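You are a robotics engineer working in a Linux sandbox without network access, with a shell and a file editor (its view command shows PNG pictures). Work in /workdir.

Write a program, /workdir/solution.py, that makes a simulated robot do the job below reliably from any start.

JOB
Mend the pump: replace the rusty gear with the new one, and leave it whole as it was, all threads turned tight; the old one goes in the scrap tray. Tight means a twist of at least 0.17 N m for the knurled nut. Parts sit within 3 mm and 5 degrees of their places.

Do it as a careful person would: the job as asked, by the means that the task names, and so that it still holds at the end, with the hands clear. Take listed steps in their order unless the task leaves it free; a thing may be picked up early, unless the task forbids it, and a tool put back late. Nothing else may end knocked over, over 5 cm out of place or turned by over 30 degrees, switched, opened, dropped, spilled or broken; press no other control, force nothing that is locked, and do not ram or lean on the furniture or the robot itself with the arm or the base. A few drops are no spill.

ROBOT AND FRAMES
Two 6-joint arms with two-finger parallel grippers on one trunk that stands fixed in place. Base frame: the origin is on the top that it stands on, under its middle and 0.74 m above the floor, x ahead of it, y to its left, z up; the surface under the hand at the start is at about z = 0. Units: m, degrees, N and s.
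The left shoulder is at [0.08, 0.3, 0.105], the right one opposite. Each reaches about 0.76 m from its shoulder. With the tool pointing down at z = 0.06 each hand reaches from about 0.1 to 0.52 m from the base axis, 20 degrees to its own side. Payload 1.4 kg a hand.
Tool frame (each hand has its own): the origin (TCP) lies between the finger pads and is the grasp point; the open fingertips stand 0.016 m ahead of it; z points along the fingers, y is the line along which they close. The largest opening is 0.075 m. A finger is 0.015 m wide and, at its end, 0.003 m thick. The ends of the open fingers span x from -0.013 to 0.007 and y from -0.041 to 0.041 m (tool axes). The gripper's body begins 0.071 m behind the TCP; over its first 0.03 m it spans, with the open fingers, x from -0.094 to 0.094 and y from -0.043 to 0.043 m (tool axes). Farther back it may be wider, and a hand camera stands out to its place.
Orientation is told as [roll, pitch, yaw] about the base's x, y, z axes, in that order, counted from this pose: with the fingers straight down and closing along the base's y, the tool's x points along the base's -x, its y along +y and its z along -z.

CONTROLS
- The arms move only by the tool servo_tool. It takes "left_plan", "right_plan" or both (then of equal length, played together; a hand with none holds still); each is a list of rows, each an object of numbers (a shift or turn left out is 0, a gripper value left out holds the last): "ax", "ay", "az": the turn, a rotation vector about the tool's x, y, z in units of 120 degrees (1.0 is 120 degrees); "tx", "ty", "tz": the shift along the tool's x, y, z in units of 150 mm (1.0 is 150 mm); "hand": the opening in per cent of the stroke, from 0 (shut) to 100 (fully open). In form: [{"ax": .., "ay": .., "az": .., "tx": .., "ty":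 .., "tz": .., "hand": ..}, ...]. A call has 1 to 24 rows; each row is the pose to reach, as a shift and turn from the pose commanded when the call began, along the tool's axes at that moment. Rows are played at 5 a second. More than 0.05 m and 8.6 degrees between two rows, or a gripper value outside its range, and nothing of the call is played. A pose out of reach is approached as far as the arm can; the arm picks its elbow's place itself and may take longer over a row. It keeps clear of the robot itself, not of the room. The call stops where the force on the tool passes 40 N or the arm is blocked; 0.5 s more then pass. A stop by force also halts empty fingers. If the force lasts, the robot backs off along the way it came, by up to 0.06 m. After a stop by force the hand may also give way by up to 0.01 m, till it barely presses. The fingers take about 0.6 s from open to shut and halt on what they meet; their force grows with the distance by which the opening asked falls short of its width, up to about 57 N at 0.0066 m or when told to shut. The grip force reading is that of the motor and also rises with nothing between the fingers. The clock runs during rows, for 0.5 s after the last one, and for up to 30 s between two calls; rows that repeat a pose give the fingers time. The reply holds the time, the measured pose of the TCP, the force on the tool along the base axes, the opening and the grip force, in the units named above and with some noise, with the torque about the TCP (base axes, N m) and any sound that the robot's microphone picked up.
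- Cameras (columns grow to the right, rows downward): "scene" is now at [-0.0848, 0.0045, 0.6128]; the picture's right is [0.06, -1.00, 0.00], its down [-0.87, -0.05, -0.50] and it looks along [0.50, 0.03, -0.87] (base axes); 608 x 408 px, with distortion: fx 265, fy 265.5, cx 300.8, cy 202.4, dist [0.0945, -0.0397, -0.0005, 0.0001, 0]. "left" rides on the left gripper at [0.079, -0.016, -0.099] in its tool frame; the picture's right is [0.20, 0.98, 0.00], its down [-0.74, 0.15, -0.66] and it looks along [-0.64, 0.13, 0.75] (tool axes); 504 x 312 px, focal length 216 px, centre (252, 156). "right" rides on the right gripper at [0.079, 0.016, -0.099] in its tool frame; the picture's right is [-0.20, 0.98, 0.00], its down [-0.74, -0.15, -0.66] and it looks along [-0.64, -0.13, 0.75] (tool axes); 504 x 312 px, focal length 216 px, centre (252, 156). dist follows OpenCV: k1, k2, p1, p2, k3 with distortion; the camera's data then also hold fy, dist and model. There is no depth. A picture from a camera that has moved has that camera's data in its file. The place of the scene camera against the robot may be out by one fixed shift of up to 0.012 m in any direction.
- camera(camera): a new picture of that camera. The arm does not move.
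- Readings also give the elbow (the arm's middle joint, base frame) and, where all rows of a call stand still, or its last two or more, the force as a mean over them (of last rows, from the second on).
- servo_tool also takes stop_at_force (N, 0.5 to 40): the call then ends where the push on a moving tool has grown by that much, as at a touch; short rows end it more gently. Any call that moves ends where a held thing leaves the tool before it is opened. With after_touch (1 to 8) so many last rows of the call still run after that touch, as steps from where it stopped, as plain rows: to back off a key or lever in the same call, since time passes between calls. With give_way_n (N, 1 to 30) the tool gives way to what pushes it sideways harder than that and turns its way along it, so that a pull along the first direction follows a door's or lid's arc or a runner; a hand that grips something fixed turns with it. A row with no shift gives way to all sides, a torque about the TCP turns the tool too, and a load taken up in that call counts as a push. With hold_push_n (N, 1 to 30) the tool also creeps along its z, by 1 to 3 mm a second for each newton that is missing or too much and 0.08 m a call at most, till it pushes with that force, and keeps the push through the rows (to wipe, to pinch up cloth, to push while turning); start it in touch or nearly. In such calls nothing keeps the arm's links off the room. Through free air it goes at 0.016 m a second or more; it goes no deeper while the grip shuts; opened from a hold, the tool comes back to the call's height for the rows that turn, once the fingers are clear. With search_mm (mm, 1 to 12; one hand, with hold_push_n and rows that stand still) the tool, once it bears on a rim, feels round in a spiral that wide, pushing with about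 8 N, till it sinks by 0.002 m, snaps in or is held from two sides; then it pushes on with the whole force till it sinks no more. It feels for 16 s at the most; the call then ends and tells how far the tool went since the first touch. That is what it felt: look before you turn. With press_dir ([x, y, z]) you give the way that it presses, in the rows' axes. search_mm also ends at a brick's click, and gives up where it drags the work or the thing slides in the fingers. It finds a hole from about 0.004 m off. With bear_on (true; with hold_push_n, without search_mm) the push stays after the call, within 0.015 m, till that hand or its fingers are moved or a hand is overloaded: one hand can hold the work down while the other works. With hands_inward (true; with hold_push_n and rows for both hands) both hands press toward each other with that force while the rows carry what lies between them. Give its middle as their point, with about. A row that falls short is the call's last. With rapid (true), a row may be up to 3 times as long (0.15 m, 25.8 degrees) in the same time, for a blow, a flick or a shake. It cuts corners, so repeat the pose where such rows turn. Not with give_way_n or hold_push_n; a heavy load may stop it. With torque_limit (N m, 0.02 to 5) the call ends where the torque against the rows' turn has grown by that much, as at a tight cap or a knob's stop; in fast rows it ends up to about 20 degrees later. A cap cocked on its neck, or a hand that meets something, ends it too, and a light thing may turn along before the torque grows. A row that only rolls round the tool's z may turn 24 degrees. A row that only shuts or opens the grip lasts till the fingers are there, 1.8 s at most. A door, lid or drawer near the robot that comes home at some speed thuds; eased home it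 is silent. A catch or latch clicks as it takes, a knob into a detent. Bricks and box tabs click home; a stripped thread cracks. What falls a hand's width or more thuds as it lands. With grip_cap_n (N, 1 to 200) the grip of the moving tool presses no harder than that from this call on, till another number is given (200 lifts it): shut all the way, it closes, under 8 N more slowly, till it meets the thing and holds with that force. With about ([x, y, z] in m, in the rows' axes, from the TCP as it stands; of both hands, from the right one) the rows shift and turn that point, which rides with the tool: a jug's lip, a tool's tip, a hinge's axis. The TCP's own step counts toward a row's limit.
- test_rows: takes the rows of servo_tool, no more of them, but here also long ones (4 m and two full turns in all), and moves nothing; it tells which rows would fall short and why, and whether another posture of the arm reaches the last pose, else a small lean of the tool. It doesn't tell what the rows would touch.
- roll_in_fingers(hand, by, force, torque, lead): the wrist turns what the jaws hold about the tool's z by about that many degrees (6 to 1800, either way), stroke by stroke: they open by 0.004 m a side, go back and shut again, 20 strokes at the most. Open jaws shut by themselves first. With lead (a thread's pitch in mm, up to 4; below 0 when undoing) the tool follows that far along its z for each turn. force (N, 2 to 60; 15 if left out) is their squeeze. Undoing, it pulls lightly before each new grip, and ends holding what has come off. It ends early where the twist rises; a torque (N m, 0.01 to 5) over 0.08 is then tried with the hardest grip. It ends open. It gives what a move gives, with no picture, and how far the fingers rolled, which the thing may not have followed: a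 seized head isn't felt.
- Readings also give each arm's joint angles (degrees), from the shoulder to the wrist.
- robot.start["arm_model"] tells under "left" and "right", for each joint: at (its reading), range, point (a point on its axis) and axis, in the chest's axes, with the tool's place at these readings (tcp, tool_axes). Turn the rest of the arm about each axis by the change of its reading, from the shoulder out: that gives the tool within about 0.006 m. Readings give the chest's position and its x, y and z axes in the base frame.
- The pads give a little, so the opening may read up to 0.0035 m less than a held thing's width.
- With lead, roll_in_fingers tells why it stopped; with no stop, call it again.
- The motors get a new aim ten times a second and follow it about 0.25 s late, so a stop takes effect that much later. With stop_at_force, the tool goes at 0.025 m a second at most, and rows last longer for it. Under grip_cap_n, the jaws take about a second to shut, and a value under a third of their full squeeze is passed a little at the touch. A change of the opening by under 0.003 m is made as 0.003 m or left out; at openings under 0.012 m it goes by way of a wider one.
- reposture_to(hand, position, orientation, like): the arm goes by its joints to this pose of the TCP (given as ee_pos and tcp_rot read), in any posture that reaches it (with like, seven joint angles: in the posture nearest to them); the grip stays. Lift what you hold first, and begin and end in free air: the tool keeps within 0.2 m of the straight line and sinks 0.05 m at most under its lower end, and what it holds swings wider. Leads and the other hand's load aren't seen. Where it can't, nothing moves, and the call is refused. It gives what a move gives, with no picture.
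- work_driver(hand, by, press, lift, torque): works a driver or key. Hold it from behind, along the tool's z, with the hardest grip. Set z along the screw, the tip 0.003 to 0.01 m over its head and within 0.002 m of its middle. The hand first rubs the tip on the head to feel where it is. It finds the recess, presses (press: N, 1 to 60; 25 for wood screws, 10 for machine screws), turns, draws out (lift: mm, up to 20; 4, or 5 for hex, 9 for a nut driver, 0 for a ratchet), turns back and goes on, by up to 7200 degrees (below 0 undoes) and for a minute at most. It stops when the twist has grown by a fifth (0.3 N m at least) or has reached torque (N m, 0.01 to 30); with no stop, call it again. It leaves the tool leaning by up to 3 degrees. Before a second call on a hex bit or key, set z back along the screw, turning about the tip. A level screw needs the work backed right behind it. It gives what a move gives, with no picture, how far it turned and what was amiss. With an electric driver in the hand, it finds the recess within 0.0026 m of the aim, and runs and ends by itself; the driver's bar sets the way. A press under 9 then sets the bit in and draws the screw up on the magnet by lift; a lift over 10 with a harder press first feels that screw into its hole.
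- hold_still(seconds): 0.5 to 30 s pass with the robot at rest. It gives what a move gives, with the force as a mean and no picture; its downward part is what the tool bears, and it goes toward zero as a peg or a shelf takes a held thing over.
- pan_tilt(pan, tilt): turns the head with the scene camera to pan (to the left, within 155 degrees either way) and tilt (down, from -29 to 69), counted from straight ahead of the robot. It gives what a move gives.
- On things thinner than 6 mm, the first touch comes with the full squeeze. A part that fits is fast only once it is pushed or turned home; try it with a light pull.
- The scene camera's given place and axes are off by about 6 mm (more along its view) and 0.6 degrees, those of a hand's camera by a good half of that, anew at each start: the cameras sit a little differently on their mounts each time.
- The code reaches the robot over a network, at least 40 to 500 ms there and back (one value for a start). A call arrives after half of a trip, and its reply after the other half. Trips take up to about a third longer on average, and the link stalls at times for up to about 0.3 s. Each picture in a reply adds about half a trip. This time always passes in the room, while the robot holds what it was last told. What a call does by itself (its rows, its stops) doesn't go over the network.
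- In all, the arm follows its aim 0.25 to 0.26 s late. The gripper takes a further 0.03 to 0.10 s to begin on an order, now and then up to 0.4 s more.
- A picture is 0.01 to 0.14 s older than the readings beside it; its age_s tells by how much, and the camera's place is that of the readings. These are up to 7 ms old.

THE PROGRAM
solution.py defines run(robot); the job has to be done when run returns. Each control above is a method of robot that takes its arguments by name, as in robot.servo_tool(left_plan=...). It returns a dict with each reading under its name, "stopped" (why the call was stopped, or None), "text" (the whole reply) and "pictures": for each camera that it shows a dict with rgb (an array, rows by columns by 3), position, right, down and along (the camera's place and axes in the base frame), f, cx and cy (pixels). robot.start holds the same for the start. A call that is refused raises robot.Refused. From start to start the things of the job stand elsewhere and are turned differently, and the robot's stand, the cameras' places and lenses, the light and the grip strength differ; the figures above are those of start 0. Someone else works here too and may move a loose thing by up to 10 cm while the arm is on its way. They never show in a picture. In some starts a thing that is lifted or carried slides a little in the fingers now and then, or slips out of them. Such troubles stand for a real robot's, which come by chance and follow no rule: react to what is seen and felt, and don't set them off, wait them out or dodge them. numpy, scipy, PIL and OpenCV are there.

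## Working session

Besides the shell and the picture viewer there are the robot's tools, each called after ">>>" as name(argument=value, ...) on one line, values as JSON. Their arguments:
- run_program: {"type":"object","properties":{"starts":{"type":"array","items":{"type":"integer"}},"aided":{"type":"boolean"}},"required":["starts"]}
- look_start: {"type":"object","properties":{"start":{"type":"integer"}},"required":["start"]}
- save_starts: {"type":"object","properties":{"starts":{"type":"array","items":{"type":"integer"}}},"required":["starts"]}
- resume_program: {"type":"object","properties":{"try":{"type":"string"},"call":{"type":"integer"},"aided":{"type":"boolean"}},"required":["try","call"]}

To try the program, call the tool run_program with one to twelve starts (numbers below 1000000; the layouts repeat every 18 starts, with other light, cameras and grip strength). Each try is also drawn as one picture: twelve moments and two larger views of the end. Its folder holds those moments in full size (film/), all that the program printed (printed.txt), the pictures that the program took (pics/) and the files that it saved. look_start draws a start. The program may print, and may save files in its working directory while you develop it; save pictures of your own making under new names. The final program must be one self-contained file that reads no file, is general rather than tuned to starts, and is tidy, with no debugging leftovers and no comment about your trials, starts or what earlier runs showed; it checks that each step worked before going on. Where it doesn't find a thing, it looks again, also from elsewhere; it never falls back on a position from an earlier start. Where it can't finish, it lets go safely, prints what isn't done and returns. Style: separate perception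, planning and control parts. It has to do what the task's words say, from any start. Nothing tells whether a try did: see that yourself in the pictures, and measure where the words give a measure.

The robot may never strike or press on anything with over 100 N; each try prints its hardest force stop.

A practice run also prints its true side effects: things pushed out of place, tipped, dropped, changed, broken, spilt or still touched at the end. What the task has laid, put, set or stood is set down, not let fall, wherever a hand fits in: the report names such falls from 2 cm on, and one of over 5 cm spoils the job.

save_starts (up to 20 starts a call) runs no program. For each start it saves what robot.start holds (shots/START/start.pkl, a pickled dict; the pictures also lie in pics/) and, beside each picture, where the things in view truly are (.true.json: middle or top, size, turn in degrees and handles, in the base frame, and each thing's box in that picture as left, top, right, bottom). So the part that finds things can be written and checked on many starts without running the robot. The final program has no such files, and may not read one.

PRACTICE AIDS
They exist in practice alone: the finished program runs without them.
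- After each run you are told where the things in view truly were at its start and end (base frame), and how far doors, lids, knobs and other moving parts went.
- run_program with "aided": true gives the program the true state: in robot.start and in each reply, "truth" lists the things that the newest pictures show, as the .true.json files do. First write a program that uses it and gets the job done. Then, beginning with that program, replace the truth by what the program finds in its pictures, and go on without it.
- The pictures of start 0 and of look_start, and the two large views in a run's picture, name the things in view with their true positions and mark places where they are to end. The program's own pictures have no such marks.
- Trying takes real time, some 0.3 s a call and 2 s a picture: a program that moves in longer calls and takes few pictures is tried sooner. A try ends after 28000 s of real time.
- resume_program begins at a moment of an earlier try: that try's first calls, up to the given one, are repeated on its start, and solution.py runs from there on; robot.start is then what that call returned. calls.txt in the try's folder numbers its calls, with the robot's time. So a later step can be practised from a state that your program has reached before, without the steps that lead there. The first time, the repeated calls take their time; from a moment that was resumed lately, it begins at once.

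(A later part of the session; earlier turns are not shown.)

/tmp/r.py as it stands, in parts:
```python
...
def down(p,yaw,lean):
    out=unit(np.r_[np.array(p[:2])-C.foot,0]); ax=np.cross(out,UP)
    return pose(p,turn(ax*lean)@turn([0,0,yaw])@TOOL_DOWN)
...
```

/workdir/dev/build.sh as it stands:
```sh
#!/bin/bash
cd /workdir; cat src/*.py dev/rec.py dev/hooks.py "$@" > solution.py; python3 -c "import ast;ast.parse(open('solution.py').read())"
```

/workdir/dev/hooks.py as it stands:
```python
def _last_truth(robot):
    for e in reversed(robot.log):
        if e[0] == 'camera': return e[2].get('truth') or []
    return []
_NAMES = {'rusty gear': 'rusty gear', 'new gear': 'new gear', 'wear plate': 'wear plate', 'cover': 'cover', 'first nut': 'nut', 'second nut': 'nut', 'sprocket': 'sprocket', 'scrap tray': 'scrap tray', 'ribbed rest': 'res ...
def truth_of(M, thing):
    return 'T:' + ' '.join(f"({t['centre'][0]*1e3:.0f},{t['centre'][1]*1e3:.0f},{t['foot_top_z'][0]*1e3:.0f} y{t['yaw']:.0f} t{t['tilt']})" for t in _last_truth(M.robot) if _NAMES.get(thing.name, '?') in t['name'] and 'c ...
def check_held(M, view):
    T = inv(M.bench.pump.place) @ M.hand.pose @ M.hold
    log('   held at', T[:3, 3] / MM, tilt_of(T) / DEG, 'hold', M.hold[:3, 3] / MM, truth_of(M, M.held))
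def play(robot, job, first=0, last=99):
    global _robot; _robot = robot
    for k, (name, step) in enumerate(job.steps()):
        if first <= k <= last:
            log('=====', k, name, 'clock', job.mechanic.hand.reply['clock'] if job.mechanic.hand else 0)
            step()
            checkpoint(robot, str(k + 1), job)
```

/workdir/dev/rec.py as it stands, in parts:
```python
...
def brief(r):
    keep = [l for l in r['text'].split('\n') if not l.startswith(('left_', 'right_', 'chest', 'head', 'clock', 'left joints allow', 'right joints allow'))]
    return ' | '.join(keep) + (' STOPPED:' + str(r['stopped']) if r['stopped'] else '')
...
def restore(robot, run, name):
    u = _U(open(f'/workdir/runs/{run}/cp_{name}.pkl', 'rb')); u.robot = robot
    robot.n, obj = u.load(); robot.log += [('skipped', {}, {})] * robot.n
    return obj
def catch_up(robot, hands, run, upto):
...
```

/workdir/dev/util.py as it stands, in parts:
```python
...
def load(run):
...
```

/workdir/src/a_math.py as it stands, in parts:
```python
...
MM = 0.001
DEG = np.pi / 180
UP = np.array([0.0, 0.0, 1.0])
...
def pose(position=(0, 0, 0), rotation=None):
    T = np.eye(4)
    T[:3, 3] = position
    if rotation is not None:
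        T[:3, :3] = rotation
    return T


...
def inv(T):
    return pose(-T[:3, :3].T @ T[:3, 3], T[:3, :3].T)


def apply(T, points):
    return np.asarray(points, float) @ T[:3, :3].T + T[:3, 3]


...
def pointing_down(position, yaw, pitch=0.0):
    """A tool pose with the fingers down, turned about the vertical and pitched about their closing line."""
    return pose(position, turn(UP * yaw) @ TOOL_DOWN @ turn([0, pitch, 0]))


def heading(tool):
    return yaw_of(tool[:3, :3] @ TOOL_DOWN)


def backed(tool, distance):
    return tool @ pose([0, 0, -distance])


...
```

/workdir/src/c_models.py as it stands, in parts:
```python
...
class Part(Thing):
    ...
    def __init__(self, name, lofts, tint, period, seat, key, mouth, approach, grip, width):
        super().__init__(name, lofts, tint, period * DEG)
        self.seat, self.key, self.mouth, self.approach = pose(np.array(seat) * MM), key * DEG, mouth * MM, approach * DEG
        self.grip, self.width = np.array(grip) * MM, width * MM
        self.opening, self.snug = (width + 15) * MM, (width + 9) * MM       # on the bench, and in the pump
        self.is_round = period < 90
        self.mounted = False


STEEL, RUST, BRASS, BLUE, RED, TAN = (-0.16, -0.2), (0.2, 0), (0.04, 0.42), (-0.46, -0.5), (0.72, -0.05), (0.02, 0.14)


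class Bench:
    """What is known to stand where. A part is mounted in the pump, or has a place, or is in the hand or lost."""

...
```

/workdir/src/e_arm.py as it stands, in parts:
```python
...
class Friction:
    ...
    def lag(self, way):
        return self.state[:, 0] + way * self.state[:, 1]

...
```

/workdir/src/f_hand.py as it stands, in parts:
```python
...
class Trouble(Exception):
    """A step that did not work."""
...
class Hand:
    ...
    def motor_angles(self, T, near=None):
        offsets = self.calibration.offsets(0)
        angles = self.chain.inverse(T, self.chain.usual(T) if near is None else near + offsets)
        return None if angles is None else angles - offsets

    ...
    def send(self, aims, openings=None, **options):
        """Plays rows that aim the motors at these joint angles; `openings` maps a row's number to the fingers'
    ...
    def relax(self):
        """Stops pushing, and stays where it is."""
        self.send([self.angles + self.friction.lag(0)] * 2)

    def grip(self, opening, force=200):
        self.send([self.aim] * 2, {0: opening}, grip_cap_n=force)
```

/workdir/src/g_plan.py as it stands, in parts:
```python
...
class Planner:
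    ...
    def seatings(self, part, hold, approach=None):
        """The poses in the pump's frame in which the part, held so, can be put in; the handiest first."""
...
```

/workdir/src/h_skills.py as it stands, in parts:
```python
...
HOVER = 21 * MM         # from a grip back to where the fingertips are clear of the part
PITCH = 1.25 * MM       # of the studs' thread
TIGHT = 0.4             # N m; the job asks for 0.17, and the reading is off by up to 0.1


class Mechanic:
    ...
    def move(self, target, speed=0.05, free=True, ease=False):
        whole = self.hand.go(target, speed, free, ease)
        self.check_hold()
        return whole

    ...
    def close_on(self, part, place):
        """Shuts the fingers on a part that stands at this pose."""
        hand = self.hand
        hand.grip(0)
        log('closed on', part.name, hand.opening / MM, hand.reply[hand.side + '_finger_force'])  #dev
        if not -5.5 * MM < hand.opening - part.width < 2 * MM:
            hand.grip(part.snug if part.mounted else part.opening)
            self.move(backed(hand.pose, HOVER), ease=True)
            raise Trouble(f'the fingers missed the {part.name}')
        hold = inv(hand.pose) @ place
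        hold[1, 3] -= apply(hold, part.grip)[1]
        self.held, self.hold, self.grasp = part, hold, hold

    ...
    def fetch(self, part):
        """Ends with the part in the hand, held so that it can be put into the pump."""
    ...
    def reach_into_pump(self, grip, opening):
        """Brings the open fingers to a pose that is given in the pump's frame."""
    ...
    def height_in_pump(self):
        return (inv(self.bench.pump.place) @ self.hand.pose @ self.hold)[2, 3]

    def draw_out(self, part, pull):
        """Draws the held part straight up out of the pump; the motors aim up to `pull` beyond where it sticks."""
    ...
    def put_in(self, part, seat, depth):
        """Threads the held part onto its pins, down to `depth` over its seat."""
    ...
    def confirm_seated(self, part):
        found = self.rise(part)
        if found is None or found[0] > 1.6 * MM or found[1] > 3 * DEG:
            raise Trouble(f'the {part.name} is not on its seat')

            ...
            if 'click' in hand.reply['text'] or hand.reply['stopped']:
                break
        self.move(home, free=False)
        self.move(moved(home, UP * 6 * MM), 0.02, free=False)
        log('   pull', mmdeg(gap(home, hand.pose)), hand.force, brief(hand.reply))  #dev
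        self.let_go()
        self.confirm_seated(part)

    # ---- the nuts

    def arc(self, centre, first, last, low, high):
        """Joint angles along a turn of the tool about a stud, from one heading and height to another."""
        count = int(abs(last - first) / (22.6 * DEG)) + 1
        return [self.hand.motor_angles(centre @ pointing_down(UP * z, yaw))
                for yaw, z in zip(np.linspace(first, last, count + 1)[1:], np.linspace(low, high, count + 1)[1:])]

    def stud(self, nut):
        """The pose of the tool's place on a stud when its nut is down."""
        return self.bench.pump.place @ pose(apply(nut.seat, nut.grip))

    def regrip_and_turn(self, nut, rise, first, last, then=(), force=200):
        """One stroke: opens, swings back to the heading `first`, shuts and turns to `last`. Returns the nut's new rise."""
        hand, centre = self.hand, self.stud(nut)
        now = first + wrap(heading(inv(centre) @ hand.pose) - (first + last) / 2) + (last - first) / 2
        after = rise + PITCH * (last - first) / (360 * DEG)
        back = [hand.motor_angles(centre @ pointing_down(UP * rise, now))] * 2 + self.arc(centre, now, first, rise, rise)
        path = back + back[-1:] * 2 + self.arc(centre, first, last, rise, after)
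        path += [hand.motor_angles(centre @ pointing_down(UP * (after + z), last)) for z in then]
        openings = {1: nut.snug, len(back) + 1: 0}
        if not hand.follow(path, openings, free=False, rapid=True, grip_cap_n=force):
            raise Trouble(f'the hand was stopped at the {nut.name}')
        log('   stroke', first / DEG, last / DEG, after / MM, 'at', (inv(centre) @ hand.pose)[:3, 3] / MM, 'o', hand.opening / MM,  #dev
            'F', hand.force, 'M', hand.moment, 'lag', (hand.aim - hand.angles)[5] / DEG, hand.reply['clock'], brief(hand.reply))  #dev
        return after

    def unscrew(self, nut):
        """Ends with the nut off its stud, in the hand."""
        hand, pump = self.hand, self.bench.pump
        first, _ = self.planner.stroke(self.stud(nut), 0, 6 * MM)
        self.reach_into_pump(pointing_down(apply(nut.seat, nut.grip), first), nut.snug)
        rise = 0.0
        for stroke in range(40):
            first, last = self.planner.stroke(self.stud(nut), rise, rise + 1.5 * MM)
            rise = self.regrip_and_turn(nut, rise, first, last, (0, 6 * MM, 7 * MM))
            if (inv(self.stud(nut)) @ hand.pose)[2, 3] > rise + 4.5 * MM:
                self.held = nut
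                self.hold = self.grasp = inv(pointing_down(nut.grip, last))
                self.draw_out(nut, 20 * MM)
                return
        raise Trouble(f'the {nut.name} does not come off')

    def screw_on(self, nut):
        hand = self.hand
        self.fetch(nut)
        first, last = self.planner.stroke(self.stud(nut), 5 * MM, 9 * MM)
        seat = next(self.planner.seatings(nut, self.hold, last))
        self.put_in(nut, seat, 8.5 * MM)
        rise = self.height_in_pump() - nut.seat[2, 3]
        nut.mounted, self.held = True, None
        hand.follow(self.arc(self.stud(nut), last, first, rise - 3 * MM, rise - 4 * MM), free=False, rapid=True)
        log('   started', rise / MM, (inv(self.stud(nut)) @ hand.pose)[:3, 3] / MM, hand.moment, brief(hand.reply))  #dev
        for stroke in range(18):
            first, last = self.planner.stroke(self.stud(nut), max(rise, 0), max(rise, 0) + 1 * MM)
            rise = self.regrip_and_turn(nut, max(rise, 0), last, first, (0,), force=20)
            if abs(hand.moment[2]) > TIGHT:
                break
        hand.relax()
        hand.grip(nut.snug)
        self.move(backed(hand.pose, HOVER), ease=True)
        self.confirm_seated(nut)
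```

>>> resume_program(try="018_start0", call=160, aided=true)

```text
start 0: the program crashed; ended at 542 s after 130 calls; force stops 0; side effects: op nut0 is still touched; picture: runs/019_start0/film.png
truly, at the start (base frame, m): new gear middle [0.226, -0.095, 0.018], turned 155.0 degrees; brass wear plate middle [0.34, 0.15, 0.049], turned -90.0 degrees; pump cover middle [0.34, 0.15, 0.062], turned -90.0 degrees; knurled nut middle [0.34, 0.2, 0.073], turned -90.0 degrees; knurled nut middle [0.34, 0.1, 0.073], turned -90.0 degrees; drive sprocket middle [0.34, 0.165, 0.079], turned -90.0 degrees; scrap tray top [0.36, -0.16, 0.004], turned -90.0 degrees; ribbed rest middle [0.37, 0.385, 0.009], turned -90.0 degrees; scrap tray middle [0.36, -0.16, 0.015], turned -90.0 degrees; leaflet middle [0.578, 0.244, 0.133], turned -85.0 degrees
truly, at the end (base frame, m): long drive gear middle [0.34, 0.165, 0.056], turned -90.0 degrees; brass wear plate middle [0.34, 0.15, 0.049], turned -90.0 degrees; pump cover middle [0.34, 0.151, 0.062], turned -90.0 degrees; knurled nut middle [0.34, 0.2, 0.073], turned -179.0 degrees; knurled nut middle [0.176, 0.109, 0.012], turned -81.0 degrees; drive sprocket middle [0.222, 0.155, 0.006], turned -90.0 degrees; rusty gear middle [0.33, -0.144, 0.022], turned -4.0 degrees; scrap tray top [0.36, -0.16, 0.004], turned -90.0 degrees; ribbed rest middle [0.37, 0.385, 0.009], turned -90.0 degrees; leaflet middle [0.578, 0.244, 0.133], turned -85.0 degrees; scrap tray middle [0.36, -0.16, 0.015], turned -90.0 degrees
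Traceback (most recent call last):
  File "solution.py", line 1812, in run
    try: main(rec)
         ~~~~^^^^^
  File "solution.py", line 1857, in main
    play(robot, job, 9, 12)
    ~~~~^^^^^^^^^^^^^^^^^^^
  File "solution.py", line 1853, in play
    step()
    ~~~~^^
  File "solution.py", line 1745, in screw_on
    rise = self.regrip_and_turn(nut, max(rise, 0), last, first, (0,), force=20)
  File "solution.py", line 1712, in regrip_and_turn
    raise Trouble(f'the hand was stopped at the {nut.name}')
<run_path>.Trouble: the hand was stopped at the first nut
```

```bash
cd /workdir && cut -c1-230 runs/019_start0/log.txt
```

```text
160 ===== 9 put in the new gear clock 331.1
161 travelled 13 rows [ 1.13 -2.68  0.53  0.97  0.42 -0.17]
162    spot new gear 0.39 [ 224.38 -101.8     1.78    9.98] [-1.26  0.86  1.32 -0.07 -0.02  0.72] T:(226,-95,0 y155 t0)
164    spot new gear 0.41 [ 224.2  -101.29    3.34    9.52] [-0.18  0.51  1.56 -0.08  0.01 -0.46] T:(226,-95,0 y155 t0)
165    settled [ 0.88  0.27 -0.58  0.02  0.09  0.16] 1
166 at grip [-0.16  0.71 -1.99  0.23  0.04 -0.04]
167 closed on new gear 10.8 57.0
169    in hand new gear 0.4 [-0.4   0.04 -0.11 -0.08 -0.65  0.53] 0.42 [-0.61  0.01 -1.03 -0.17 -2.57  0.58]
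169    held at [-114.51 -247.69   12.21] 0.47 hold [ 0.45 -0.03 39.48] T:(227,-96,9 y154 t0)
170 travelled 23 rows [-1.24  0.48  0.41  0.05 -0.11 -0.06]
171    in hand new gear 0.39 [-0.32  0.26 -0.29 -0.16 -0.16  0.27] 0.39 [ 0.22  0.21 -1.4  -0.16 -0.53  0.16]
171    held at [  1.27 -15.3   61.77] 0.53 hold [ 0.54  0.19 39.29] T:(341,135,63 y-144 t1)
171    pump 0.62 [-0.34 -0.47  0.66 -0.33 -0.12  0.12]
173    in hand new gear 0.36 [-0.24  0.16 -0.34 -0.11 -0.35  0.16] 0.38 [ 0.48  0.07 -2.07 -0.1  -1.18  0.04]
173    held at [  1.21 -15.33  50.5 ] 0.14 hold [ 0.62  0.1  39.24] T:(341,135,52 y-144 t1)
173    pump 0.62 [-0.11 -0.68  0.74 -0.39 -0.12  0.1 ]
176    settled [ 0.42 -0.15  0.29 -0.19 -0.02  0.06] 3
177    down 40.0 [-0.42 -0.02 11.41  0.04  0.18 -0.  ] [ 0.4 -2.1  0.5] 
178    down 31.0 [0.59 0.93 4.31 0.06 0.06 0.13] [ 2.7 -2.6  1.2] 
179    down 22.0 [ 0.51 -0.02 -2.1   0.08  0.1   0.11] [ 3.9 -2.3  5.6] 
183    pump 0.62 [-0.51 -0.77  0.81 -0.3  -0.08 -0.  ]
183    rise new gear -0.78 0.78 0.47 T:(340,136,26 y-144 t0)
183 CHECKPOINT 10 call 183
183 ===== 10 put in the wear plate clock 358.9
184 travelled 17 rows [-0.62 -3.55 -0.13 -0.54 -0.16  0.03]
185    spot wear plate 0.81 [411.56 382.    14.73  -0.13] [ 0.   -0.13 -0.65 -0.03 -0.01 -0.03] T:(409,385,17 y-89 t0)
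187    spot wear plate 0.76 [412.28 381.18  14.43  -0.23] [ 0.73 -0.82 -0.3  -0.12  0.02 -0.1 ] T:(409,385,17 y-89 t0)
188    settled [-0.17 -0.24  0.85 -0.21  0.07 -0.02] 1
189 at grip [ 0.05 -0.49 -0.92 -0.22  0.12 -0.02]
190 closed on wear plate 55.7 56.7
192    in hand wear plate 0.7 [ 0.07  0.04 -0.04 -0.01 -0.18  0.14] 0.7 [ 0.07  0.04 -0.04 -0.   -0.19  0.13]
192    held at [ 65.47 235.42  20.6 ] 1.19 hold [-0.38  0.05 12.59] T:(406,384,21 y-89 t1)
193 travelled 18 rows [-0.3   1.08  0.39  0.39 -0.29  0.09]
194    in hand wear plate 0.65 [ 0.1   0.07  0.42 -0.13 -0.46  0.17] 0.65 [ 0.03  0.08  0.64 -0.23 -0.67  0.19]
194    held at [  0.27  -1.13 101.14] 0.69 hold [-0.35  0.08 13.06] T:(339,149,103 y-90 t1)
194    pump 0.71 [ 0.21  0.36  1.16 -0.08 -0.07  0.11]
196    in hand wear plate 0.65 [ 0.27  0.11  0.1  -0.19 -0.04  0.12] 0.65 [ 0.21  0.11  0.27 -0.33 -0.19  0.16]
196    held at [-1.17 -0.12 89.16] 0.62 hold [-0.18  0.13 12.73] T:(339,151,90 y-89 t1)
196    pump 0.73 [ 0.4   0.09  0.94 -0.08 -0.12  0.06]
199    settled [-0.38  0.19  0.38  0.1   0.15  0.08] 3
200    down 80.0 [-0.77  0.14 32.09  0.1   0.14  0.04] [ 0.7  0.5 -0.6] 
201    down 71.0 [-0.59  0.62 25.89  0.11  0.07 -0.11] [ 2.1 -3.5  4.1] 
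202    down 62.0 [-0.7  -0.11 24.41 -0.08  0.03  0.36] [ 2.5 -3.5  7. ] 
203    in hand wear plate 0.63 [ 0.35  0.15  0.1  -0.33 -0.43  0.15] 0.63 [ 0.3   0.15  0.24 -0.5  -0.56  0.18]
203    held at [-0.66 -0.02 70.41] 0.48 hold [-0.1   0.17 12.73] T:(339,151,73 y-89 t1)
203    pump 0.68 [ 0.27 -0.91  0.02 -0.33 -0.03  0.06]
203 blocked [-0.65  0.66 25.33 -0.22 -0.2   0.32]
205    in hand wear plate 0.62 [ 0.22  0.08  0.02 -0.32 -0.17  0.13] 0.63 [ 0.22  0.08  0.06 -0.5  -0.23  0.15]
205    held at [-0.86  0.71 71.68] 1.09 hold [-0.23  0.1  12.65] T:(340,151,71 y-89 t2)
205    pump 0.69 [-0.33  0.04  0.99 -0.25 -0.03 -0.04]
209    settled [ 0.92 -0.52  1.2  -0.17 -0.37 -0.06] 3
210    down 64.41 [ 0.28 -1.06 16.81  0.05  0.25 -0.1 ] [ 0.5 -0.9 -0.5] 
211    down 55.41 [ 0.6  -0.55 10.3  -0.08 -0.19  0.15] [ 2.1 -2.1 -2.1] 
212    down 46.41 [ 0.12 -1.43 -1.39 -0.28  0.22 -0.06] [-1.4 -0.9 -1.2] 
213    down 42.0 [ 0.74 -1.04 -1.39 -0.33 -0.26  0.09] [ 4.5 -3.1 -0.7] 
217    pump 0.57 [-0.02 -0.65  0.81 -0.15 -0.09  0.  ]
217    rise wear plate -1.42 1.0 0.69 T:(340,150,46 y-90 t0)
217 CHECKPOINT 11 call 217
217 ===== 11 put in the cover clock 397.1
218 travelled 9 rows [-1.13 -4.04 -3.21 -0.77  0.62 -0.11]
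219    spot cover 0.71 [329.27 383.31  16.98  -0.34] [-0.02  0.46 -0.01  0.26 -0.05 -0.07] T:(327,384,17 y-90 t0)
221    spot cover 0.68 [329.48 382.07  16.24  -0.51] [ 0.21 -1.24 -0.75  0.39  0.08 -0.16] T:(327,384,17 y-90 t0)
222    settled [-0.8   0.34  0.16  0.25 -0.22 -0.17] 1
223 at grip [ 0.81 -0.09  0.13 -0.11 -0.29  0.06]
224 closed on cover 49.7 56.5
226    in hand cover 0.65 [ 0.49  0.1   0.01  0.18  1.03 -0.14] 0.66 [ 0.5   0.09 -0.01  0.25  1.08 -0.15]
226    held at [-19.12 236.45  22.54] 1.89 hold [-2.78  0.14 17.19] T:(322,384,22 y-90 t1)
227 travelled 17 rows [ 1.48  4.33  4.31  0.3  -1.    0.09]
228    in hand cover 0.56 [ 0.37  0.19  0.2   0.09  1.13 -0.16] 0.56 [ 0.38  0.19  0.21  0.14  1.17 -0.16]
228    held at [-1.65 -4.54 97.51] 0.92 hold [-2.89  0.24 17.38] T:(338,145,97 y-90 t1)
228    pump 0.68 [-0.42  0.19  1.36 -0.24  0.04 -0.02]
230    in hand cover 0.56 [ 0.39  0.15  0.19  0.1   1.22 -0.09] 0.56 [ 0.4   0.14  0.19  0.15  1.27 -0.09]
230    held at [-2.61 -0.76 87.17] 0.88 hold [-2.88  0.19 17.37] T:(337,150,87 y-90 t1)
230    pump 0.68 [ 0.58  0.51  1.46 -0.19 -0.19  0.02]
234    settled [ 0.79 -0.34  1.13 -0.01 -0.27 -0.04] 3
235    down 80.0 [-1.19  0.56 26.97 -0.01  0.05 -0.08] [ 0.5  0.8 -1.4] 
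236    down 71.0 [-1.5   0.51 21.36  0.18  0.09 -0.03] [0.1 0.3 1.2] 
237    down 62.0 [-1.02  0.38 20.86  0.07 -0.02  0.05] [ 3.6 -4.4  9.3] 
238    in hand cover 0.55 [ 0.43  0.2   0.15  0.04  1.19 -0.12] 0.56 [ 0.44  0.2   0.14  0.1   1.24 -0.12]
238    held at [-0.96  0.42 71.9 ] 0.09 hold [-2.84  0.25 17.33] T:(338,152,73 y-90 t0)
238    pump 0.67 [ 0.97 -0.79  0.36 -0.43 -0.24  0.07]
238 blocked [-1.29  1.41 22.01  0.28 -0.02  0.04]
240    in hand cover 0.56 [ 0.45  0.21  0.13 -0.02  1.21 -0.12] 0.56 [ 0.46  0.21  0.13 -0.    1.26 -0.12]
240    held at [-2.37  1.67 73.96] 0.31 hold [-2.82  0.26 17.31] T:(338,152,73 y-90 t1)
240    pump 0.67 [-0.04 -0.21  0.93 -0.32 -0.09  0.01]
244    settled [ 1.21 -0.79 -0.7  -0.06 -0.12 -0.34] 3
245    down 65.86 [-0.32  0.7  21.36  0.11 -0.19  0.2 ] [ 4.1 -3.1  6. ] 
246    in hand cover 0.56 [ 0.5   0.17  0.13  0.1   1.64 -0.07] 0.56 [ 0.52  0.16  0.12  0.16  1.72 -0.07]
246    held at [-0.37  0.75 72.36] 0.54 hold [-2.76  0.21 17.31] T:(338,151,74 y-90 t0)
246    pump 0.67 [ 0.99 -0.36  0.48 -0.29 -0.25  0.04]
246 blocked [-1.19  0.93 21.82  0.51  0.1   0.11]
248    in hand cover 0.55 [ 0.5   0.18  0.14  0.11  1.65 -0.1 ] 0.55 [ 0.52  0.17  0.12  0.17  1.74 -0.1 ]
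248    held at [-2.52  0.25 75.55] 0.48 hold [-2.76  0.23 17.32] T:(338,150,75 y-90 t1)
248    pump 0.67 [-0.01  0.01  1.38 -0.21 -0.09  0.08]
252    settled [-0.88  0.53  1.11  0.08  0.17 -0.01] 3
253    down 66.36 [ 0.55 -0.22 14.41  0.11 -0.05 -0.05] [ 0.   0.2 -1. ] 
254    down 57.36 [ 0.3  -0.5   4.53 -0.15  0.01 -0.17] [-0.4 -1.  -2.5] 
255    down 48.36 [ 1.17 -0.01 -0.46 -0.16 -0.07  0.11] [ 0.7 -3.3  2.2] 
256    down 47.0 [ 0.9  -0.2  -0.36 -0.15 -0.06  0.08] [0.2 1.  1.6] 
260    pump 0.53 [ 0.64 -0.09  0.79 -0.29  0.1  -0.08]
260    rise cover -0.51 0.55 0.54 T:(340,151,51 y-90 t0)
260 CHECKPOINT 12 call 260
260 ===== 12 screw on the first nut clock 441.9
261 travelled 12 rows [-1.03 -1.52 -3.64 -0.1   0.67 -0.37]
262    spot first nut 0.64 [235.95  91.32   0.35  -0.7 ] [ 0.51  0.72 -0.01 -0.01  0.01  0.16] T:(235,96,0 y69 t0) (176,109,0 y-81 t0)
264    spot first nut 0.65 [236.19  90.31  -0.64  -0.61] [ 0.24 -1.   -0.98 -0.01  0.05  0.09] T:(235,96,0 y69 t0) (176,109,0 y-81 t0)
265    settled [-0.18 -0.27  0.32 -0.01  0.08  0.03] 1
266 at grip [-0.13 -0.02 -0.96  0.22  0.28 -0.06]
267 closed on first nut 24.7 57.3
269    in hand first nut 0.54 [-0.07  0.22 -0.15 -0.03 -0.15 -0.05] 0.55 [ 0.12  0.21 -0.48 -0.01 -0.25 -0.2 ]
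269    held at [-103.54  -58.74   12.23] 0.72 hold [ 0.12  0.14 28.1 ] T:(237,95,13 y69 t1) (176,109,0 y-81 t0)
271 travelled 34 rows [-0.46 -1.74  1.35 -0.15  0.13  0.03]
272    in hand first nut 0.56 [-0.33  0.16  0.14  0.04  0.05  0.07] 0.57 [-0.65  0.2   0.62  0.08  0.11  0.13]
272    held at [ 0.64 52.07 87.88] 0.16 hold [-0.14  0.08 28.39] T:(342,202,91 y-171 t0) (176,109,0 y-81 t0)
272    pump 0.6 [-0.5  -0.01 -0.65 -0.17  0.12  0.  ]
274    in hand first nut 0.5 [-0.22  0.14  0.11  0.02  0.06  0.07] 0.51 [-0.55  0.21  0.56  0.03  0.04  0.34]
274    held at [-0.22 52.72 77.1 ] 0.58 hold [-0.03  0.07 28.36] T:(340,202,79 y-171 t0) (176,109,0 y-81 t0)
274    pump 0.6 [-0.22 -0.02 -0.52 -0.05 -0.01 -0.04]
275    settled [ 0.32 -0.12 -0.66 -0.09 -0.06  0.14] 1
276    down 67.5 [-0.04  0.21  5.47  0.07  0.25  0.25] [ 0.1 -0.4  1.8] 
277    down 65.5 [ 0.23 -0.    6.07  0.02 -0.1   0.25] [ 7.9 -1.   0.8] 
278    started 6.07 [ 0.42 -0.63  6.51] [-0.12  0.32  0.06] 
279    stroke 70.35 -109.65 5.45 at [ 0.5 -1.3  8.6] o 25.2 F [ 5.8 -2.3  1.7] M [0.   0.28 0.13] lag -0.45 473.9 
280    stroke 70.35 -109.65 4.82 at [ 0.69 -1.11  8.2 ] o 25.2 F [ 6.6 -3.1  2.2] M [0.05 0.07 0.15] lag -0.62 480.0 
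281    stroke 70.35 -109.65 4.2 at [ 0.27 -1.32  7.3 ] o 25.2 F [ 3.8 -2.9  2.2] M [0.05 0.2  0.14] lag -0.26 485.8 
282    stroke 70.35 -109.65 3.57 at [ 0.03 -1.32  6.58] o 25.0 F [ 4.7 -1.7  1.4] M [-0.02  0.27  0.09] lag -0.55 491.8 
283    stroke 70.35 -109.65 2.95 at [-0.01 -1.59  6.39] o 24.2 F [ 3.5 -0.6  1.9] M [-0.11  0.05  0.07] lag -0.56 498.0 
284    stroke 70.35 -109.65 2.32 at [-0.07 -2.33  5.6 ] o 23.5 F [ 3.3 -1.1 -0.1] M [-0.08  0.3   0.07] lag -0.52 504.6 
285    stroke 70.35 -109.65 1.7 at [ 0.2  -1.87  5.19] o 23.8 F [ 3.9 -1.3  1.7] M [-0.09  0.04  0.07] lag -0.69 510.8 
286    stroke 70.35 -109.65 1.07 at [ 0.12 -2.57  4.39] o 23.8 F [ 3.7 -1.5  1.2] M [-0.01  0.13  0.07] lag -0.58 517.1 
287    stroke 70.35 -109.65 0.45 at [ 0.14 -1.95  3.69] o 23.8 F [ 4.3 -1.2  2. ] M [0.01 0.28 0.11] lag -0.17 523.3 
288    stroke 70.35 -109.65 -0.18 at [ 0.36 -1.34  2.88] o 23.8 F [ 4.9 -1.4  1.8] M [-0.04  0.22  0.08] lag -0.65 529.3 
289    stroke 70.35 -109.65 -0.62 at [-0.03 -2.51  2.9 ] o 23.5 F [ 5.  -1.1  2. ] M [0.02 0.2  0.06] lag -0.31 535.5 
290 STOP stopped in row 23 (left hand): the held thing left the tool; the commanded pose is now the measured one STOPPED:stopped in row 23 (left hand): the held thing left the tool; the commanded pose is now the measured one
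```

```bash
cd /workdir && python3 - <<'E'
import pickle
log=[e for e in pickle.load(open('runs/019_start0/log.pkl','rb')) if e[0]!='note']
print(len(log))
for n in (288,289,290):
    name,kw,r=log[n]
    print(n,name,len(kw['left_plan']),{k:v for k,v in kw.items() if k!='left_plan'})
    print(r['text'])
print([ (k,w.get('hand')) for k,w in enumerate(log[290][1]['left_plan'])])
E
grep stroke runs/017_start0/log.txt | cut -c1-200 | head -20
```

```text
291
288 servo_tool 23 {'rapid': True, 'grip_cap_n': 20}
clock: 529.3
left_ee_pos: [0.3424, 0.1981, 0.0907]
left_tcp_rot: [0.2, 0.7, -110.8]
left_force: [4.9, -1.4, 1.8]
left_mean force: [5.44, -1.9, 1.87]
left_moment: [-0.04, 0.22, 0.08]
left_opening: 0.0238
left_finger_force: 16.4
left_joint angles: [28.6, 7.1, 0.0, 105.0, 67.8, 90.8, -82.2]
left_elbow: [0.106, 0.2749, 0.3668]
right_ee_pos: [0.2464, -0.4382, 0.1264]
right_tcp_rot: [-0.4, -0.8, -35.3]
right_force: [-0.4, 0.5, -0.3]
right_mean force: [-0.03, 0.07, -0.09]
right_moment: [-0.01, 0.02, -0.03]
right_opening: 0.0749
right_finger_force: 0.0
right_joint angles: [-36.1, 0.1, 0.0, 104.1, 75.0, 90.4, -0.9]
right_elbow: [0.0759, -0.3122, 0.3689]
left joints allow a turn about the tool's z of: [30.0, -210.0]
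chest position: [-0.0001, -0.0001, 0.1051]
chest axes: [[1.0, 0.0, 0.0], [0.0, 1.0, 0.0], [0.0, 0.0, 1.0]]
head pan, tilt: [3.4, 60.2]
289 servo_tool 23 {'rapid': True, 'grip_cap_n': 20}
clock: 535.5
left_ee_pos: [0.3421, 0.1972, 0.0907]
left_tcp_rot: [0.5, 0.2, -111.1]
left_force: [5.0, -1.1, 2.0]
left_mean force: [4.81, -3.29, 2.08]
left_moment: [0.02, 0.2, 0.06]
left_opening: 0.0235
left_finger_force: 17.5
left_joint angles: [28.6, 6.7, 0.0, 105.4, 67.4, 90.3, -82.5]
left_elbow: [0.1052, 0.2761, 0.3669]
right_ee_pos: [0.2464, -0.4382, 0.1264]
right_tcp_rot: [-0.4, -0.8, -35.2]
right_force: [-0.6, -0.4, -0.2]
right_mean force: [0.16, -0.15, 0.22]
right_moment: [0.01, 0.02, -0.01]
right_opening: 0.0749
right_finger_force: 0.1
right_joint angles: [-36.1, 0.1, 0.0, 104.1, 75.0, 90.4, -0.9]
right_elbow: [0.0759, -0.3122, 0.3689]
left joints allow a turn about the tool's z of: [30.0, -210.0]
chest position: [-0.0001, -0.0001, 0.1051]
chest axes: [[1.0, 0.0, 0.0], [0.0, 1.0, 0.0], [0.0, 0.0, 1.0]]
head pan, tilt: [3.4, 60.2]
290 servo_tool 23 {'rapid': True, 'grip_cap_n': 20}
clock: 542.2
left_ee_pos: [0.3389, 0.1828, 0.0928]
left_tcp_rot: [1.9, -2.8, -107.6]
left_force: [-2.2, 1.5, 0.3]
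left_mean force: [1.91, -6.19, 2.66]
left_moment: [-0.15, -0.1, 0.21]
left_opening: 0.0127
left_finger_force: 10.0
left_joint angles: [29.6, 6.3, 0.0, 104.8, 66.4, 87.6, -77.9]
left_elbow: [0.103, 0.2761, 0.3669]
right_ee_pos: [0.2465, -0.4382, 0.1264]
right_tcp_rot: [-0.4, -0.8, -35.2]
right_force: [0.2, -0.2, 0.2]
right_mean force: [0.23, 0.1, -0.11]
right_moment: [0.02, -0.01, 0.01]
right_opening: 0.0749
right_finger_force: 0.0
right_joint angles: [-36.1, 0.1, 0.0, 104.1, 75.0, 90.4, -0.9]
right_elbow: [0.0759, -0.3122, 0.3689]
left joints allow a turn about the tool's z of: [30.0, -210.0]
chest position: [-0.0001, -0.0001, 0.1051]
chest axes: [[1.0, 0.0, 0.0], [0.0, 1.0, 0.0], [0.0, 0.0, 1.0]]
head pan, tilt: [3.4, 60.2]
stopped in row 23 (left hand): the held thing left the tool; the commanded pose is now the measured one
[(0, None), (1, 46.00000000000001), (2, None), (3, None), (4, None), (5, None), (6, None), (7, None), (8, None), (9, None), (10, None), (11, 0.0), (12, None), (13, None), (14, None), (15, None), (16, None), (17, None), (18, None), (19, None), (20, None), (21, None), (22, None)]
36    stroke -109.55 70.45 0.62 at [-1.6  -0.66 -1.  ] o 24.7 F [ -3.9   0.2 -10.9] M [-0.31 -0.33 -0.11] lag 0.71 57.0 
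38    stroke -109.55 70.45 1.25 at [-1.52 -0.36  0.62] o 24.7 F [ -5.5  -1.4 -10.7] M [-0.17 -0.16 -0.09] lag 0.79 63.8 
40    stroke -109.55 70.45 1.88 at [-1.55 -0.43  1.21] o 24.5 F [ -6.3   0.4 -11.2] M [-0.32 -0.35 -0.05] lag 0.66 70.8 
42    stroke -109.55 70.45 2.5 at [-1.33 -0.14  1.6 ] o 24.2 F [ -3.5  -1.2 -11. ] M [-0.19 -0.15 -0.1 ] lag 0.6 77.6 
44    stroke -109.55 70.45 3.12 at [-1.15 -0.16  3.12] o 23.3 F [-3.2 -0.3 -9.5] M [-0.24 -0.21 -0.13] lag 1.1 84.4 
46    stroke -109.55 70.45 3.75 at [-1.54 -0.39  3.81] o 23.3 F [-5.7 -0.8 -9.5] M [-0.3  -0.25 -0.1 ] lag 0.59 91.3 
48    stroke -109.55 70.45 4.38 at [-1.69 -0.63  3.73] o 23.3 F [ -5.2   0.5 -11.6] M [-0.28 -0.21 -0.07] lag 0.66 98.4 
50    stroke -109.55 70.45 5.0 at [-1.58 -0.59  4.33] o 23.3 F [ -6.9  -1.4 -11.4] M [-0.24 -0.28 -0.07] lag 0.71 105.2 
52    stroke -109.55 70.45 5.62 at [-1.65 -0.63  5.24] o 23.3 F [ -5.8  -0.9 -12.1] M [-0.27 -0.07 -0.08] lag 0.77 112.0 
54    stroke -109.55 70.45 6.25 at [-1.74 -0.74  6.03] o 23.3 F [ -5.5  -1.  -11.3] M [-0.27 -0.27 -0.08] lag 0.85 118.8 
56    stroke -109.55 70.45 6.87 at [-1.87 -1.33  7.04] o 23.3 F [ -6.6  -0.1 -12.7] M [-0.21 -0.24 -0.12] lag 1.19 125.5 
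58    stroke -109.55 70.45 7.5 at [-1.43 -0.55  7.33] o 23.3 F [-4.   0.1 -9.7] M [-0.28 -0.31 -0.09] lag 0.56 132.4 
60    stroke -109.55 70.45 8.12 at [ 0.36 -0.5  15.06] o 23.3 F [-0.8 -0.6 -3.1] M [-0.11 -0.02 -0.09] lag 0.59 139.4 
```

View /workdir/runs/019_start0/film.png

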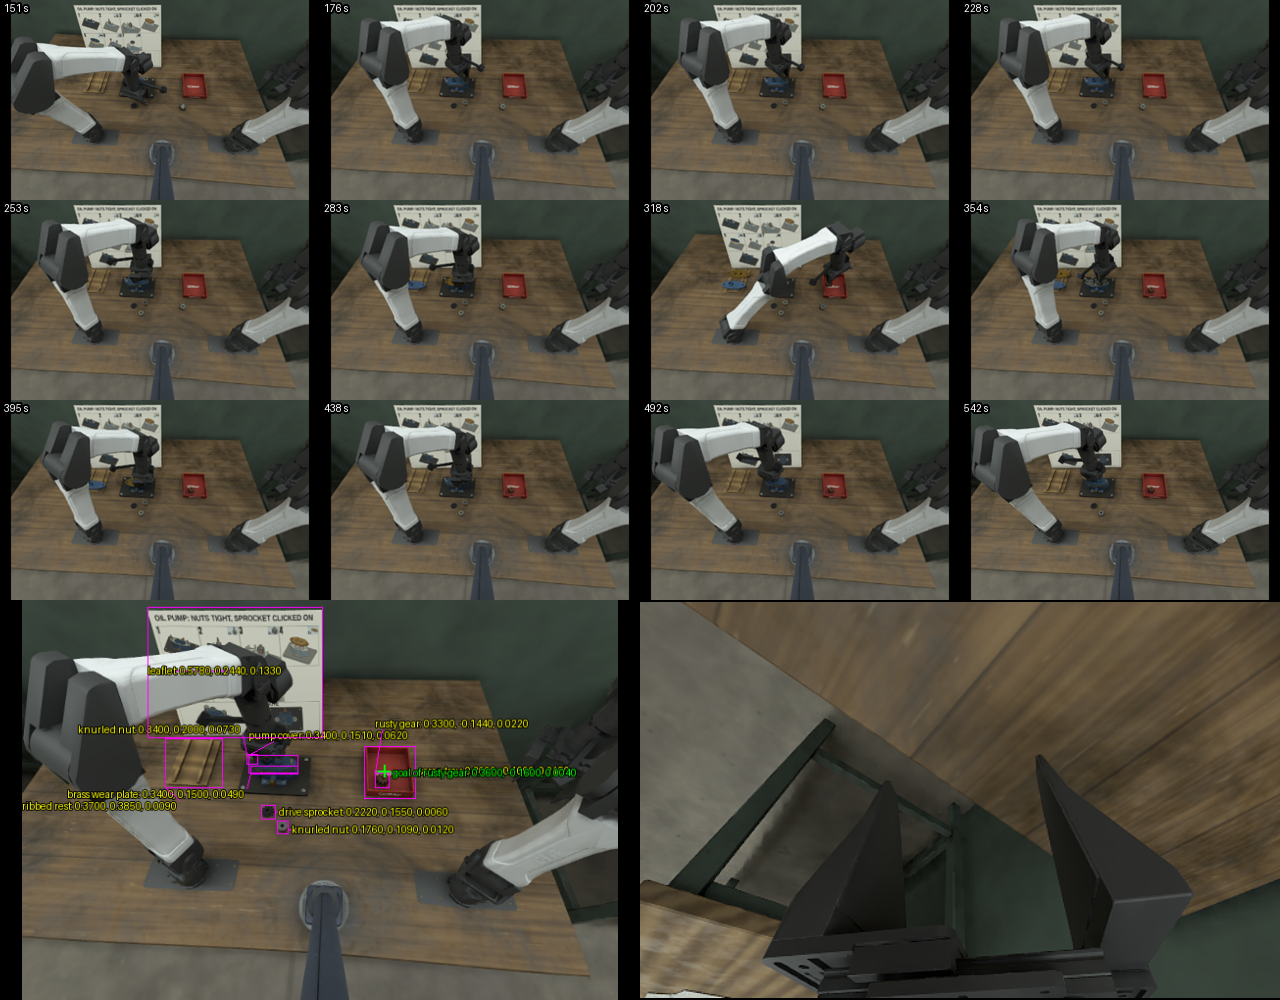

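```bash
cd /workdir && cat > dev/m.py <<'E'
def main(robot):
    global _robot; _robot = robot
    job = restore(robot, '019_start0', '12'); M = job.mechanic; H = M.hand; B = M.bench
    catch_up(robot, [H], '019_start0', 289)
    nut = B.nuts[0]; nut.mounted = True; nut.place = None
    c = M.stud(nut)
    def aim(yaw, z=0): return H.motor_angles(c @ pointing_down(UP * z, yaw * DEG)) + H.friction.lag(0)
    def say(t): log(t, 'at', (inv(c) @ H.pose)[:3, 3] / MM, 'yaw', heading(inv(c) @ H.pose) / DEG, 'o', H.opening / MM, 'F', H.force, 'M', H.moment, 'lag', (H.aim - H.angles)[5] / DEG, brief(H.reply))
    H.send([aim(-110)] * 2 + [aim(y) for y in np.linspace(-90, 70, 9)] + [aim(70)], {0: nut.snug}, rapid=True); say('back')
    H.grip(0); say('grip')
    y = 70
    while y > -105:
        y -= 10 if abs(H.moment[2]) < 0.15 else 3
        ok = H.send([aim(y)] * 2); say(f'to {y}')
        if not ok or abs(H.moment[2]) > 1.5 or 'crack' in H.reply['text']: break
E
dev/build.sh dev/m.py
```

```text
(no output)
```

>>> resume_program(try="019_start0", call=289, aided=true)

```text
start 0: the program ran to its end; ended at 569 s after 31 calls; force stops 0; side effects: none; picture: runs/020_start0/film.png
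truly, at the start (base frame, m): new gear middle [0.226, -0.095, 0.018], turned 155.0 degrees; brass wear plate middle [0.34, 0.15, 0.049], turned -90.0 degrees; pump cover middle [0.34, 0.15, 0.062], turned -90.0 degrees; knurled nut middle [0.34, 0.2, 0.073], turned -90.0 degrees; knurled nut middle [0.34, 0.1, 0.073], turned -90.0 degrees; drive sprocket middle [0.34, 0.165, 0.079], turned -90.0 degrees; scrap tray top [0.36, -0.16, 0.004], turned -90.0 degrees; ribbed rest middle [0.37, 0.385, 0.009], turned -90.0 degrees; scrap tray middle [0.36, -0.16, 0.015], turned -90.0 degrees; leaflet middle [0.578, 0.244, 0.133], turned -85.0 degrees
truly, at the end (base frame, m): long drive gear middle [0.34, 0.165, 0.056], turned -90.0 degrees; new gear middle [0.34, 0.135, 0.044], turned -144.0 degrees; brass wear plate middle [0.34, 0.15, 0.049], turned -90.0 degrees; pump cover middle [0.34, 0.151, 0.062], turned -90.0 degrees; knurled nut middle [0.34, 0.2, 0.073], turned 167.0 degrees; knurled nut middle [0.176, 0.109, 0.012], turned -81.0 degrees; drive sprocket middle [0.222, 0.155, 0.006], turned -90.0 degrees; rusty gear middle [0.33, -0.144, 0.022], turned -4.0 degrees; scrap tray top [0.36, -0.16, 0.004], turned -90.0 degrees; ribbed rest middle [0.37, 0.385, 0.009], turned -90.0 degrees; leaflet middle [0.578, 0.244, 0.133], turned -85.0 degrees; scrap tray middle [0.36, -0.16, 0.015], turned -90.0 degrees
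```

```bash
cd /workdir; cut -c1-230 runs/020_start0/log.txt
```

```text
290 back at [ 1.2  -1.5   4.13] yaw 69.47 o 34.6 F [ 3.2 -1.4  0.9] M [ 0.03  0.06 -0.07] lag 0.43 
291 grip at [-0.61 -0.51  4.11] yaw 69.29 o 23.3 F [ 2.8 -1.1  0.9] M [ 0.16  0.13 -0.05] lag 0.63 
292 to 60 at [-0.85 -0.03  4.08] yaw 61.07 o 23.3 F [-4.2 -1.   0.8] M [0.14 0.01 0.13] lag -0.82 
293 to 50 at [-0.68  0.9   4.  ] yaw 52.21 o 23.3 F [-6.  -0.2 -0.1] M [0.3  0.12 0.21] lag -1.64 
294 to 47 at [-0.69  0.67  3.99] yaw 49.65 o 23.3 F [-3.3 -1.4 -0.5] M [0.23 0.37 0.25] lag -1.99 
295 to 44 at [-0.72  0.44  3.98] yaw 47.39 o 23.3 F [-3.5 -0.4  0.3] M [0.28 0.28 0.37] lag -2.63 
296 to 41 at [-1.24  0.01  3.95] yaw 44.77 o 23.3 F [-0.4 -0.8  0.1] M [0.03 0.11 0.44] lag -3.01 
297 to 38 at [-1.18  0.21  3.93] yaw 42.55 o 23.3 F [-4.3 -0.1  0.2] M [-0.02  0.16  0.55] lag -3.69 
298 to 35 at [-1.11  0.28  3.8 ] yaw 40.13 o 23.5 F [-5.3  0.4  0.1] M [0.06 0.2  0.56] lag -4.15 
299 to 32 at [-1.03  0.15  3.89] yaw 37.67 o 23.5 F [-4.1  0.8 -0.7] M [-0.03  0.11  0.68] lag -4.63 
300 to 29 at [-0.98  0.22  3.94] yaw 35.0 o 23.5 F [-4.7  0.5 -0.4] M [-0.03  0.1   0.74] lag -4.91 
301 to 26 at [-0.93  0.2   4.01] yaw 32.61 o 23.5 F [-4.5  0.9 -0.1] M [-0.03  0.13  0.87] lag -5.5 
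302 to 23 at [-0.69  0.28  4.19] yaw 29.88 o 23.8 F [-4.7 -0.4 -0.6] M [0.22 0.23 0.86] lag -5.62 
303 to 20 at [-0.46  0.36  4.16] yaw 26.38 o 24.0 F [-6.6  0.5  0.5] M [0.33 0.21 0.74] lag -5.21 
304 to 17 at [-0.01  0.53  4.31] yaw 23.21 o 24.2 F [-3.6  0.8  0. ] M [0.22 0.24 0.69] lag -5.15 
305 to 14 at [0.62 0.52 4.1 ] yaw 19.47 o 24.7 F [-3.8  1.  -0.4] M [0.27 0.19 0.66] lag -4.35 
306 to 11 at [1.07 0.69 4.25] yaw 15.76 o 24.7 F [ 0.8 -0.4  1.1] M [0.06 0.05 0.59] lag -3.81 
307 to 8 at [1.18 0.48 4.22] yaw 12.48 o 25.0 F [-5.   0.5  0.4] M [0.32 0.11 0.55] lag -3.54 
308 to 5 at [1.92 0.57 4.38] yaw 9.0 o 25.0 F [-3.2  1.4 -0.4] M [0.3  0.08 0.45] lag -3.06 
309 to 2 at [2.05 0.36 4.45] yaw 5.64 o 24.7 F [-2.1 -0.6 -1.2] M [0.16 0.05 0.39] lag -2.76 
310 to -1 at [2.18 0.15 4.51] yaw 1.67 o 24.5 F [-0.9  0.2  0.3] M [0.2  0.12 0.23] lag -1.96 
311 to -4 at [1.92 0.35 4.48] yaw -1.58 o 24.2 F [-1.7 -0.6 -0.6] M [0.17 0.01 0.15] lag -1.64 
312 to -7 at [2.05 0.65 4.34] yaw -5.95 o 23.5 F [-0.4  0.4  0.2] M [ 0.28  0.05 -0.07] lag -0.33 
313 to -17 at [ 2.4  -0.47  4.56] yaw -12.42 o 23.0 F [-1.2 -1.7  0.4] M [0.1  0.03 0.52] lag -3.62 
314 to -20 at [ 2.17 -0.57  4.54] yaw -14.22 o 23.3 F [-0.4 -0.5  0.1] M [0.09 0.03 0.71] lag -4.73 
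315 to -23 at [ 2.33 -0.76  4.52] yaw -16.32 o 23.5 F [-1.3  0.6  0.1] M [0.04 0.   0.8 ] lag -5.55 
316 to -26 at [ 2.68 -1.24  4.4 ] yaw -19.54 o 23.8 F [0.  0.2 0.7] M [0.11 0.03 0.78] lag -5.41 
317 to -29 at [ 3.31 -1.71  4.66] yaw -23.16 o 24.0 F [-1.4 -0.7  0.8] M [ 0.29 -0.15  0.69] lag -4.85 
318 to -32 at [ 3.75 -2.11  4.82] yaw -26.71 o 24.2 F [ 1.3 -1.2  1.8] M [ 0.09 -0.03  0.62] lag -4.41 
319 to -35 at [ 4.21 -2.59  4.79] yaw -29.88 o 24.2 F [ 0.5 -2.2  2.4] M [ 0.08 -0.01  0.6 ] lag -4.31 
320 STOP stopped in row 2 (left hand): the held thing left the tool; the commanded pose is now the measured one STOPPED:stopped in row 2 (left hand): the held thing left the tool; the commanded pose is now the measured one
320 to -38 at [ 16.99 -11.43   3.55] yaw -36.04 o 0.0 F [ 0.4 -0.8 -0.5] M [-0.06 -0.09  0.03] lag 0.0 stopped in row 2 (left hand): the held thing left the tool; the commanded pose is now the measured one STOPPED:stopped in row 2
```

```bash
cd /workdir
python3 - <<'E'
p='src/h_skills.py'; s=open(p).read()
i=s.index("    # ---- the nuts")
s=s[:i]+'''    # ---- the nuts

    def stud(self, nut):
        """The pose of the tool's place on a stud when its nut is down."""
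        return self.bench.pump.place @ pose(apply(nut.seat, nut.grip))

    def about_stud(self, nut, marks, openings=None, **options):
        """Aims the tool at one (heading, rise) on a stud after the other. False if it was stopped."""
        hand, centre = self.hand, self.stud(nut)
        aims = [hand.motor_angles(centre @ pointing_down(UP * rise, yaw)) + hand.friction.lag(0) for yaw, rise in marks]
        whole = hand.send(aims, openings, rapid=True, **options)
        log('   stroke', marks[-1][0] / DEG, marks[-1][1] / MM, 'at', (inv(centre) @ hand.pose)[:3, 3] / MM, 'o', hand.opening / MM,  #dev
            'F', hand.force, 'M', hand.moment, 'lag', (hand.aim - hand.angles)[5] / DEG, hand.reply['clock'], brief(hand.reply))  #dev
        return whole

    def regrip(self, nut, rise, now, first):
        """Opens the fingers at the heading `now` and shuts them on the nut again at the heading `first`."""
        whole = self.about_stud(nut, [(now, rise)] * 2 + [(first, rise)] * 4, {1: nut.snug, 4: 0}, grip_cap_n=200)
        if not whole or not nut.fits(self.hand.opening):
            raise Trouble(f'the fingers lost the {nut.name}')

    def unscrew(self, nut):
        """Ends with the nut off its stud, in the hand."""
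        hand, rise = self.hand, 0.0
        now, _ = self.planner.stroke(self.stud(nut), 0, 6 * MM)
        self.reach_into_pump(pointing_down(apply(nut.seat, nut.grip), now), nut.snug)
        for _ in range(30):
            first, last = self.planner.stroke(self.stud(nut), rise, rise + 2 * MM)
            self.regrip(nut, rise, now, first)
            now, rise = last, min(rise + PITCH * (last - first) / (360 * DEG), THREAD)
            pull = [(last, rise + 11 * MM)] * 3 if rise > THREAD - 2 * MM else [(last, rise)]
            if not self.about_stud(nut, [(last, rise)] + pull):
                raise Trouble(f'the hand was stopped at the {nut.name}')
            if (inv(self.stud(nut)) @ hand.pose)[2, 3] > rise + 4.5 * MM:
                self.held = nut
                self.hold = self.grasp = inv(pointing_down(nut.grip, last))
                self.draw_out(nut, 20 * MM)
                return
        raise Trouble(f'the {nut.name} does not come off')

    def screw_on(self, nut):
        hand = self.hand
        self.fetch(nut)
        _, last = self.planner.stroke(self.stud(nut), 5 * MM, 9 * MM)
        self.put_in(nut, next(self.planner.seatings(nut, self.hold, last)), THREAD + 0.5 * MM)
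        nut.mounted, self.held = True, None
        self.tighten(nut, self.height_in_pump() - nut.seat[2, 3], last)
        hand.relax()
        hand.grip(nut.snug)
        self.move(backed(hand.pose, HOVER), ease=True)
        self.confirm_seated(nut)

    def tighten(self, nut, top, now):
        """Runs the gripped nut down in swift strokes, and then in short steps until the twist is high enough."""
        hand, run = self.hand, 0.0
        for stroke in range(24):
            rise = top - min(run, THREAD)
            first, last = self.planner.stroke(self.stud(nut), rise, rise + 1 * MM)
            if stroke:
                self.regrip(nut, rise, now, last)
                now = last
            while now > first + 1 * DEG:
                twist = hand.moment[2]
                step = 5 * DEG if twist > 0.6 * TIGHT else 20 * DEG if run > THREAD - 2 * MM else 180 * DEG
                step = min(step, now - first)
                now, run = now - step, run + PITCH * step / (360 * DEG)
                guard = {'torque_limit': TIGHT} if step > 20 * DEG else {}
                if not self.about_stud(nut, [(now, rise - 4 * MM)] * 2, **guard):
                    raise Trouble(f'the {nut.name} jams on its way down')
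                if hand.moment[2] > TIGHT:
                    return
        raise Trouble(f'the {nut.name} does not get tight')
'''
s=s.replace("PITCH = 1.25 * MM       # of the studs' thread\n","PITCH = 1.25 * MM       # of the studs' thread\nTHREAD = 8 * MM         # a nut's way from its seat to the end of the thread\n")
s=s.replace("TIGHT = 0.4 ","TIGHT = 0.45")
s=s.replace("        if not -5.5 * MM < hand.opening - part.width < 2 * MM:","        if not part.fits(hand.opening):")
open(p,'w').write(s)
p='src/c_models.py'; s=open(p).read()
s=s.replace("""        self.mounted = False


STEEL""","""        self.mounted = False

    def fits(self, opening):
        \"\"\"Whether shut fingers that stand so far apart can be holding it.\"\"\"
        return -5.5 * MM < opening - self.width < 2 * MM


STEEL""")
open(p,'w').write(s)
E
cat > dev/m.py <<'E'
def main(robot):
    job = restore(robot, '019_start0', '12')
    play(robot, job, 12, 15)
E
dev/build.sh dev/m.py
```

```text
(no output)
```

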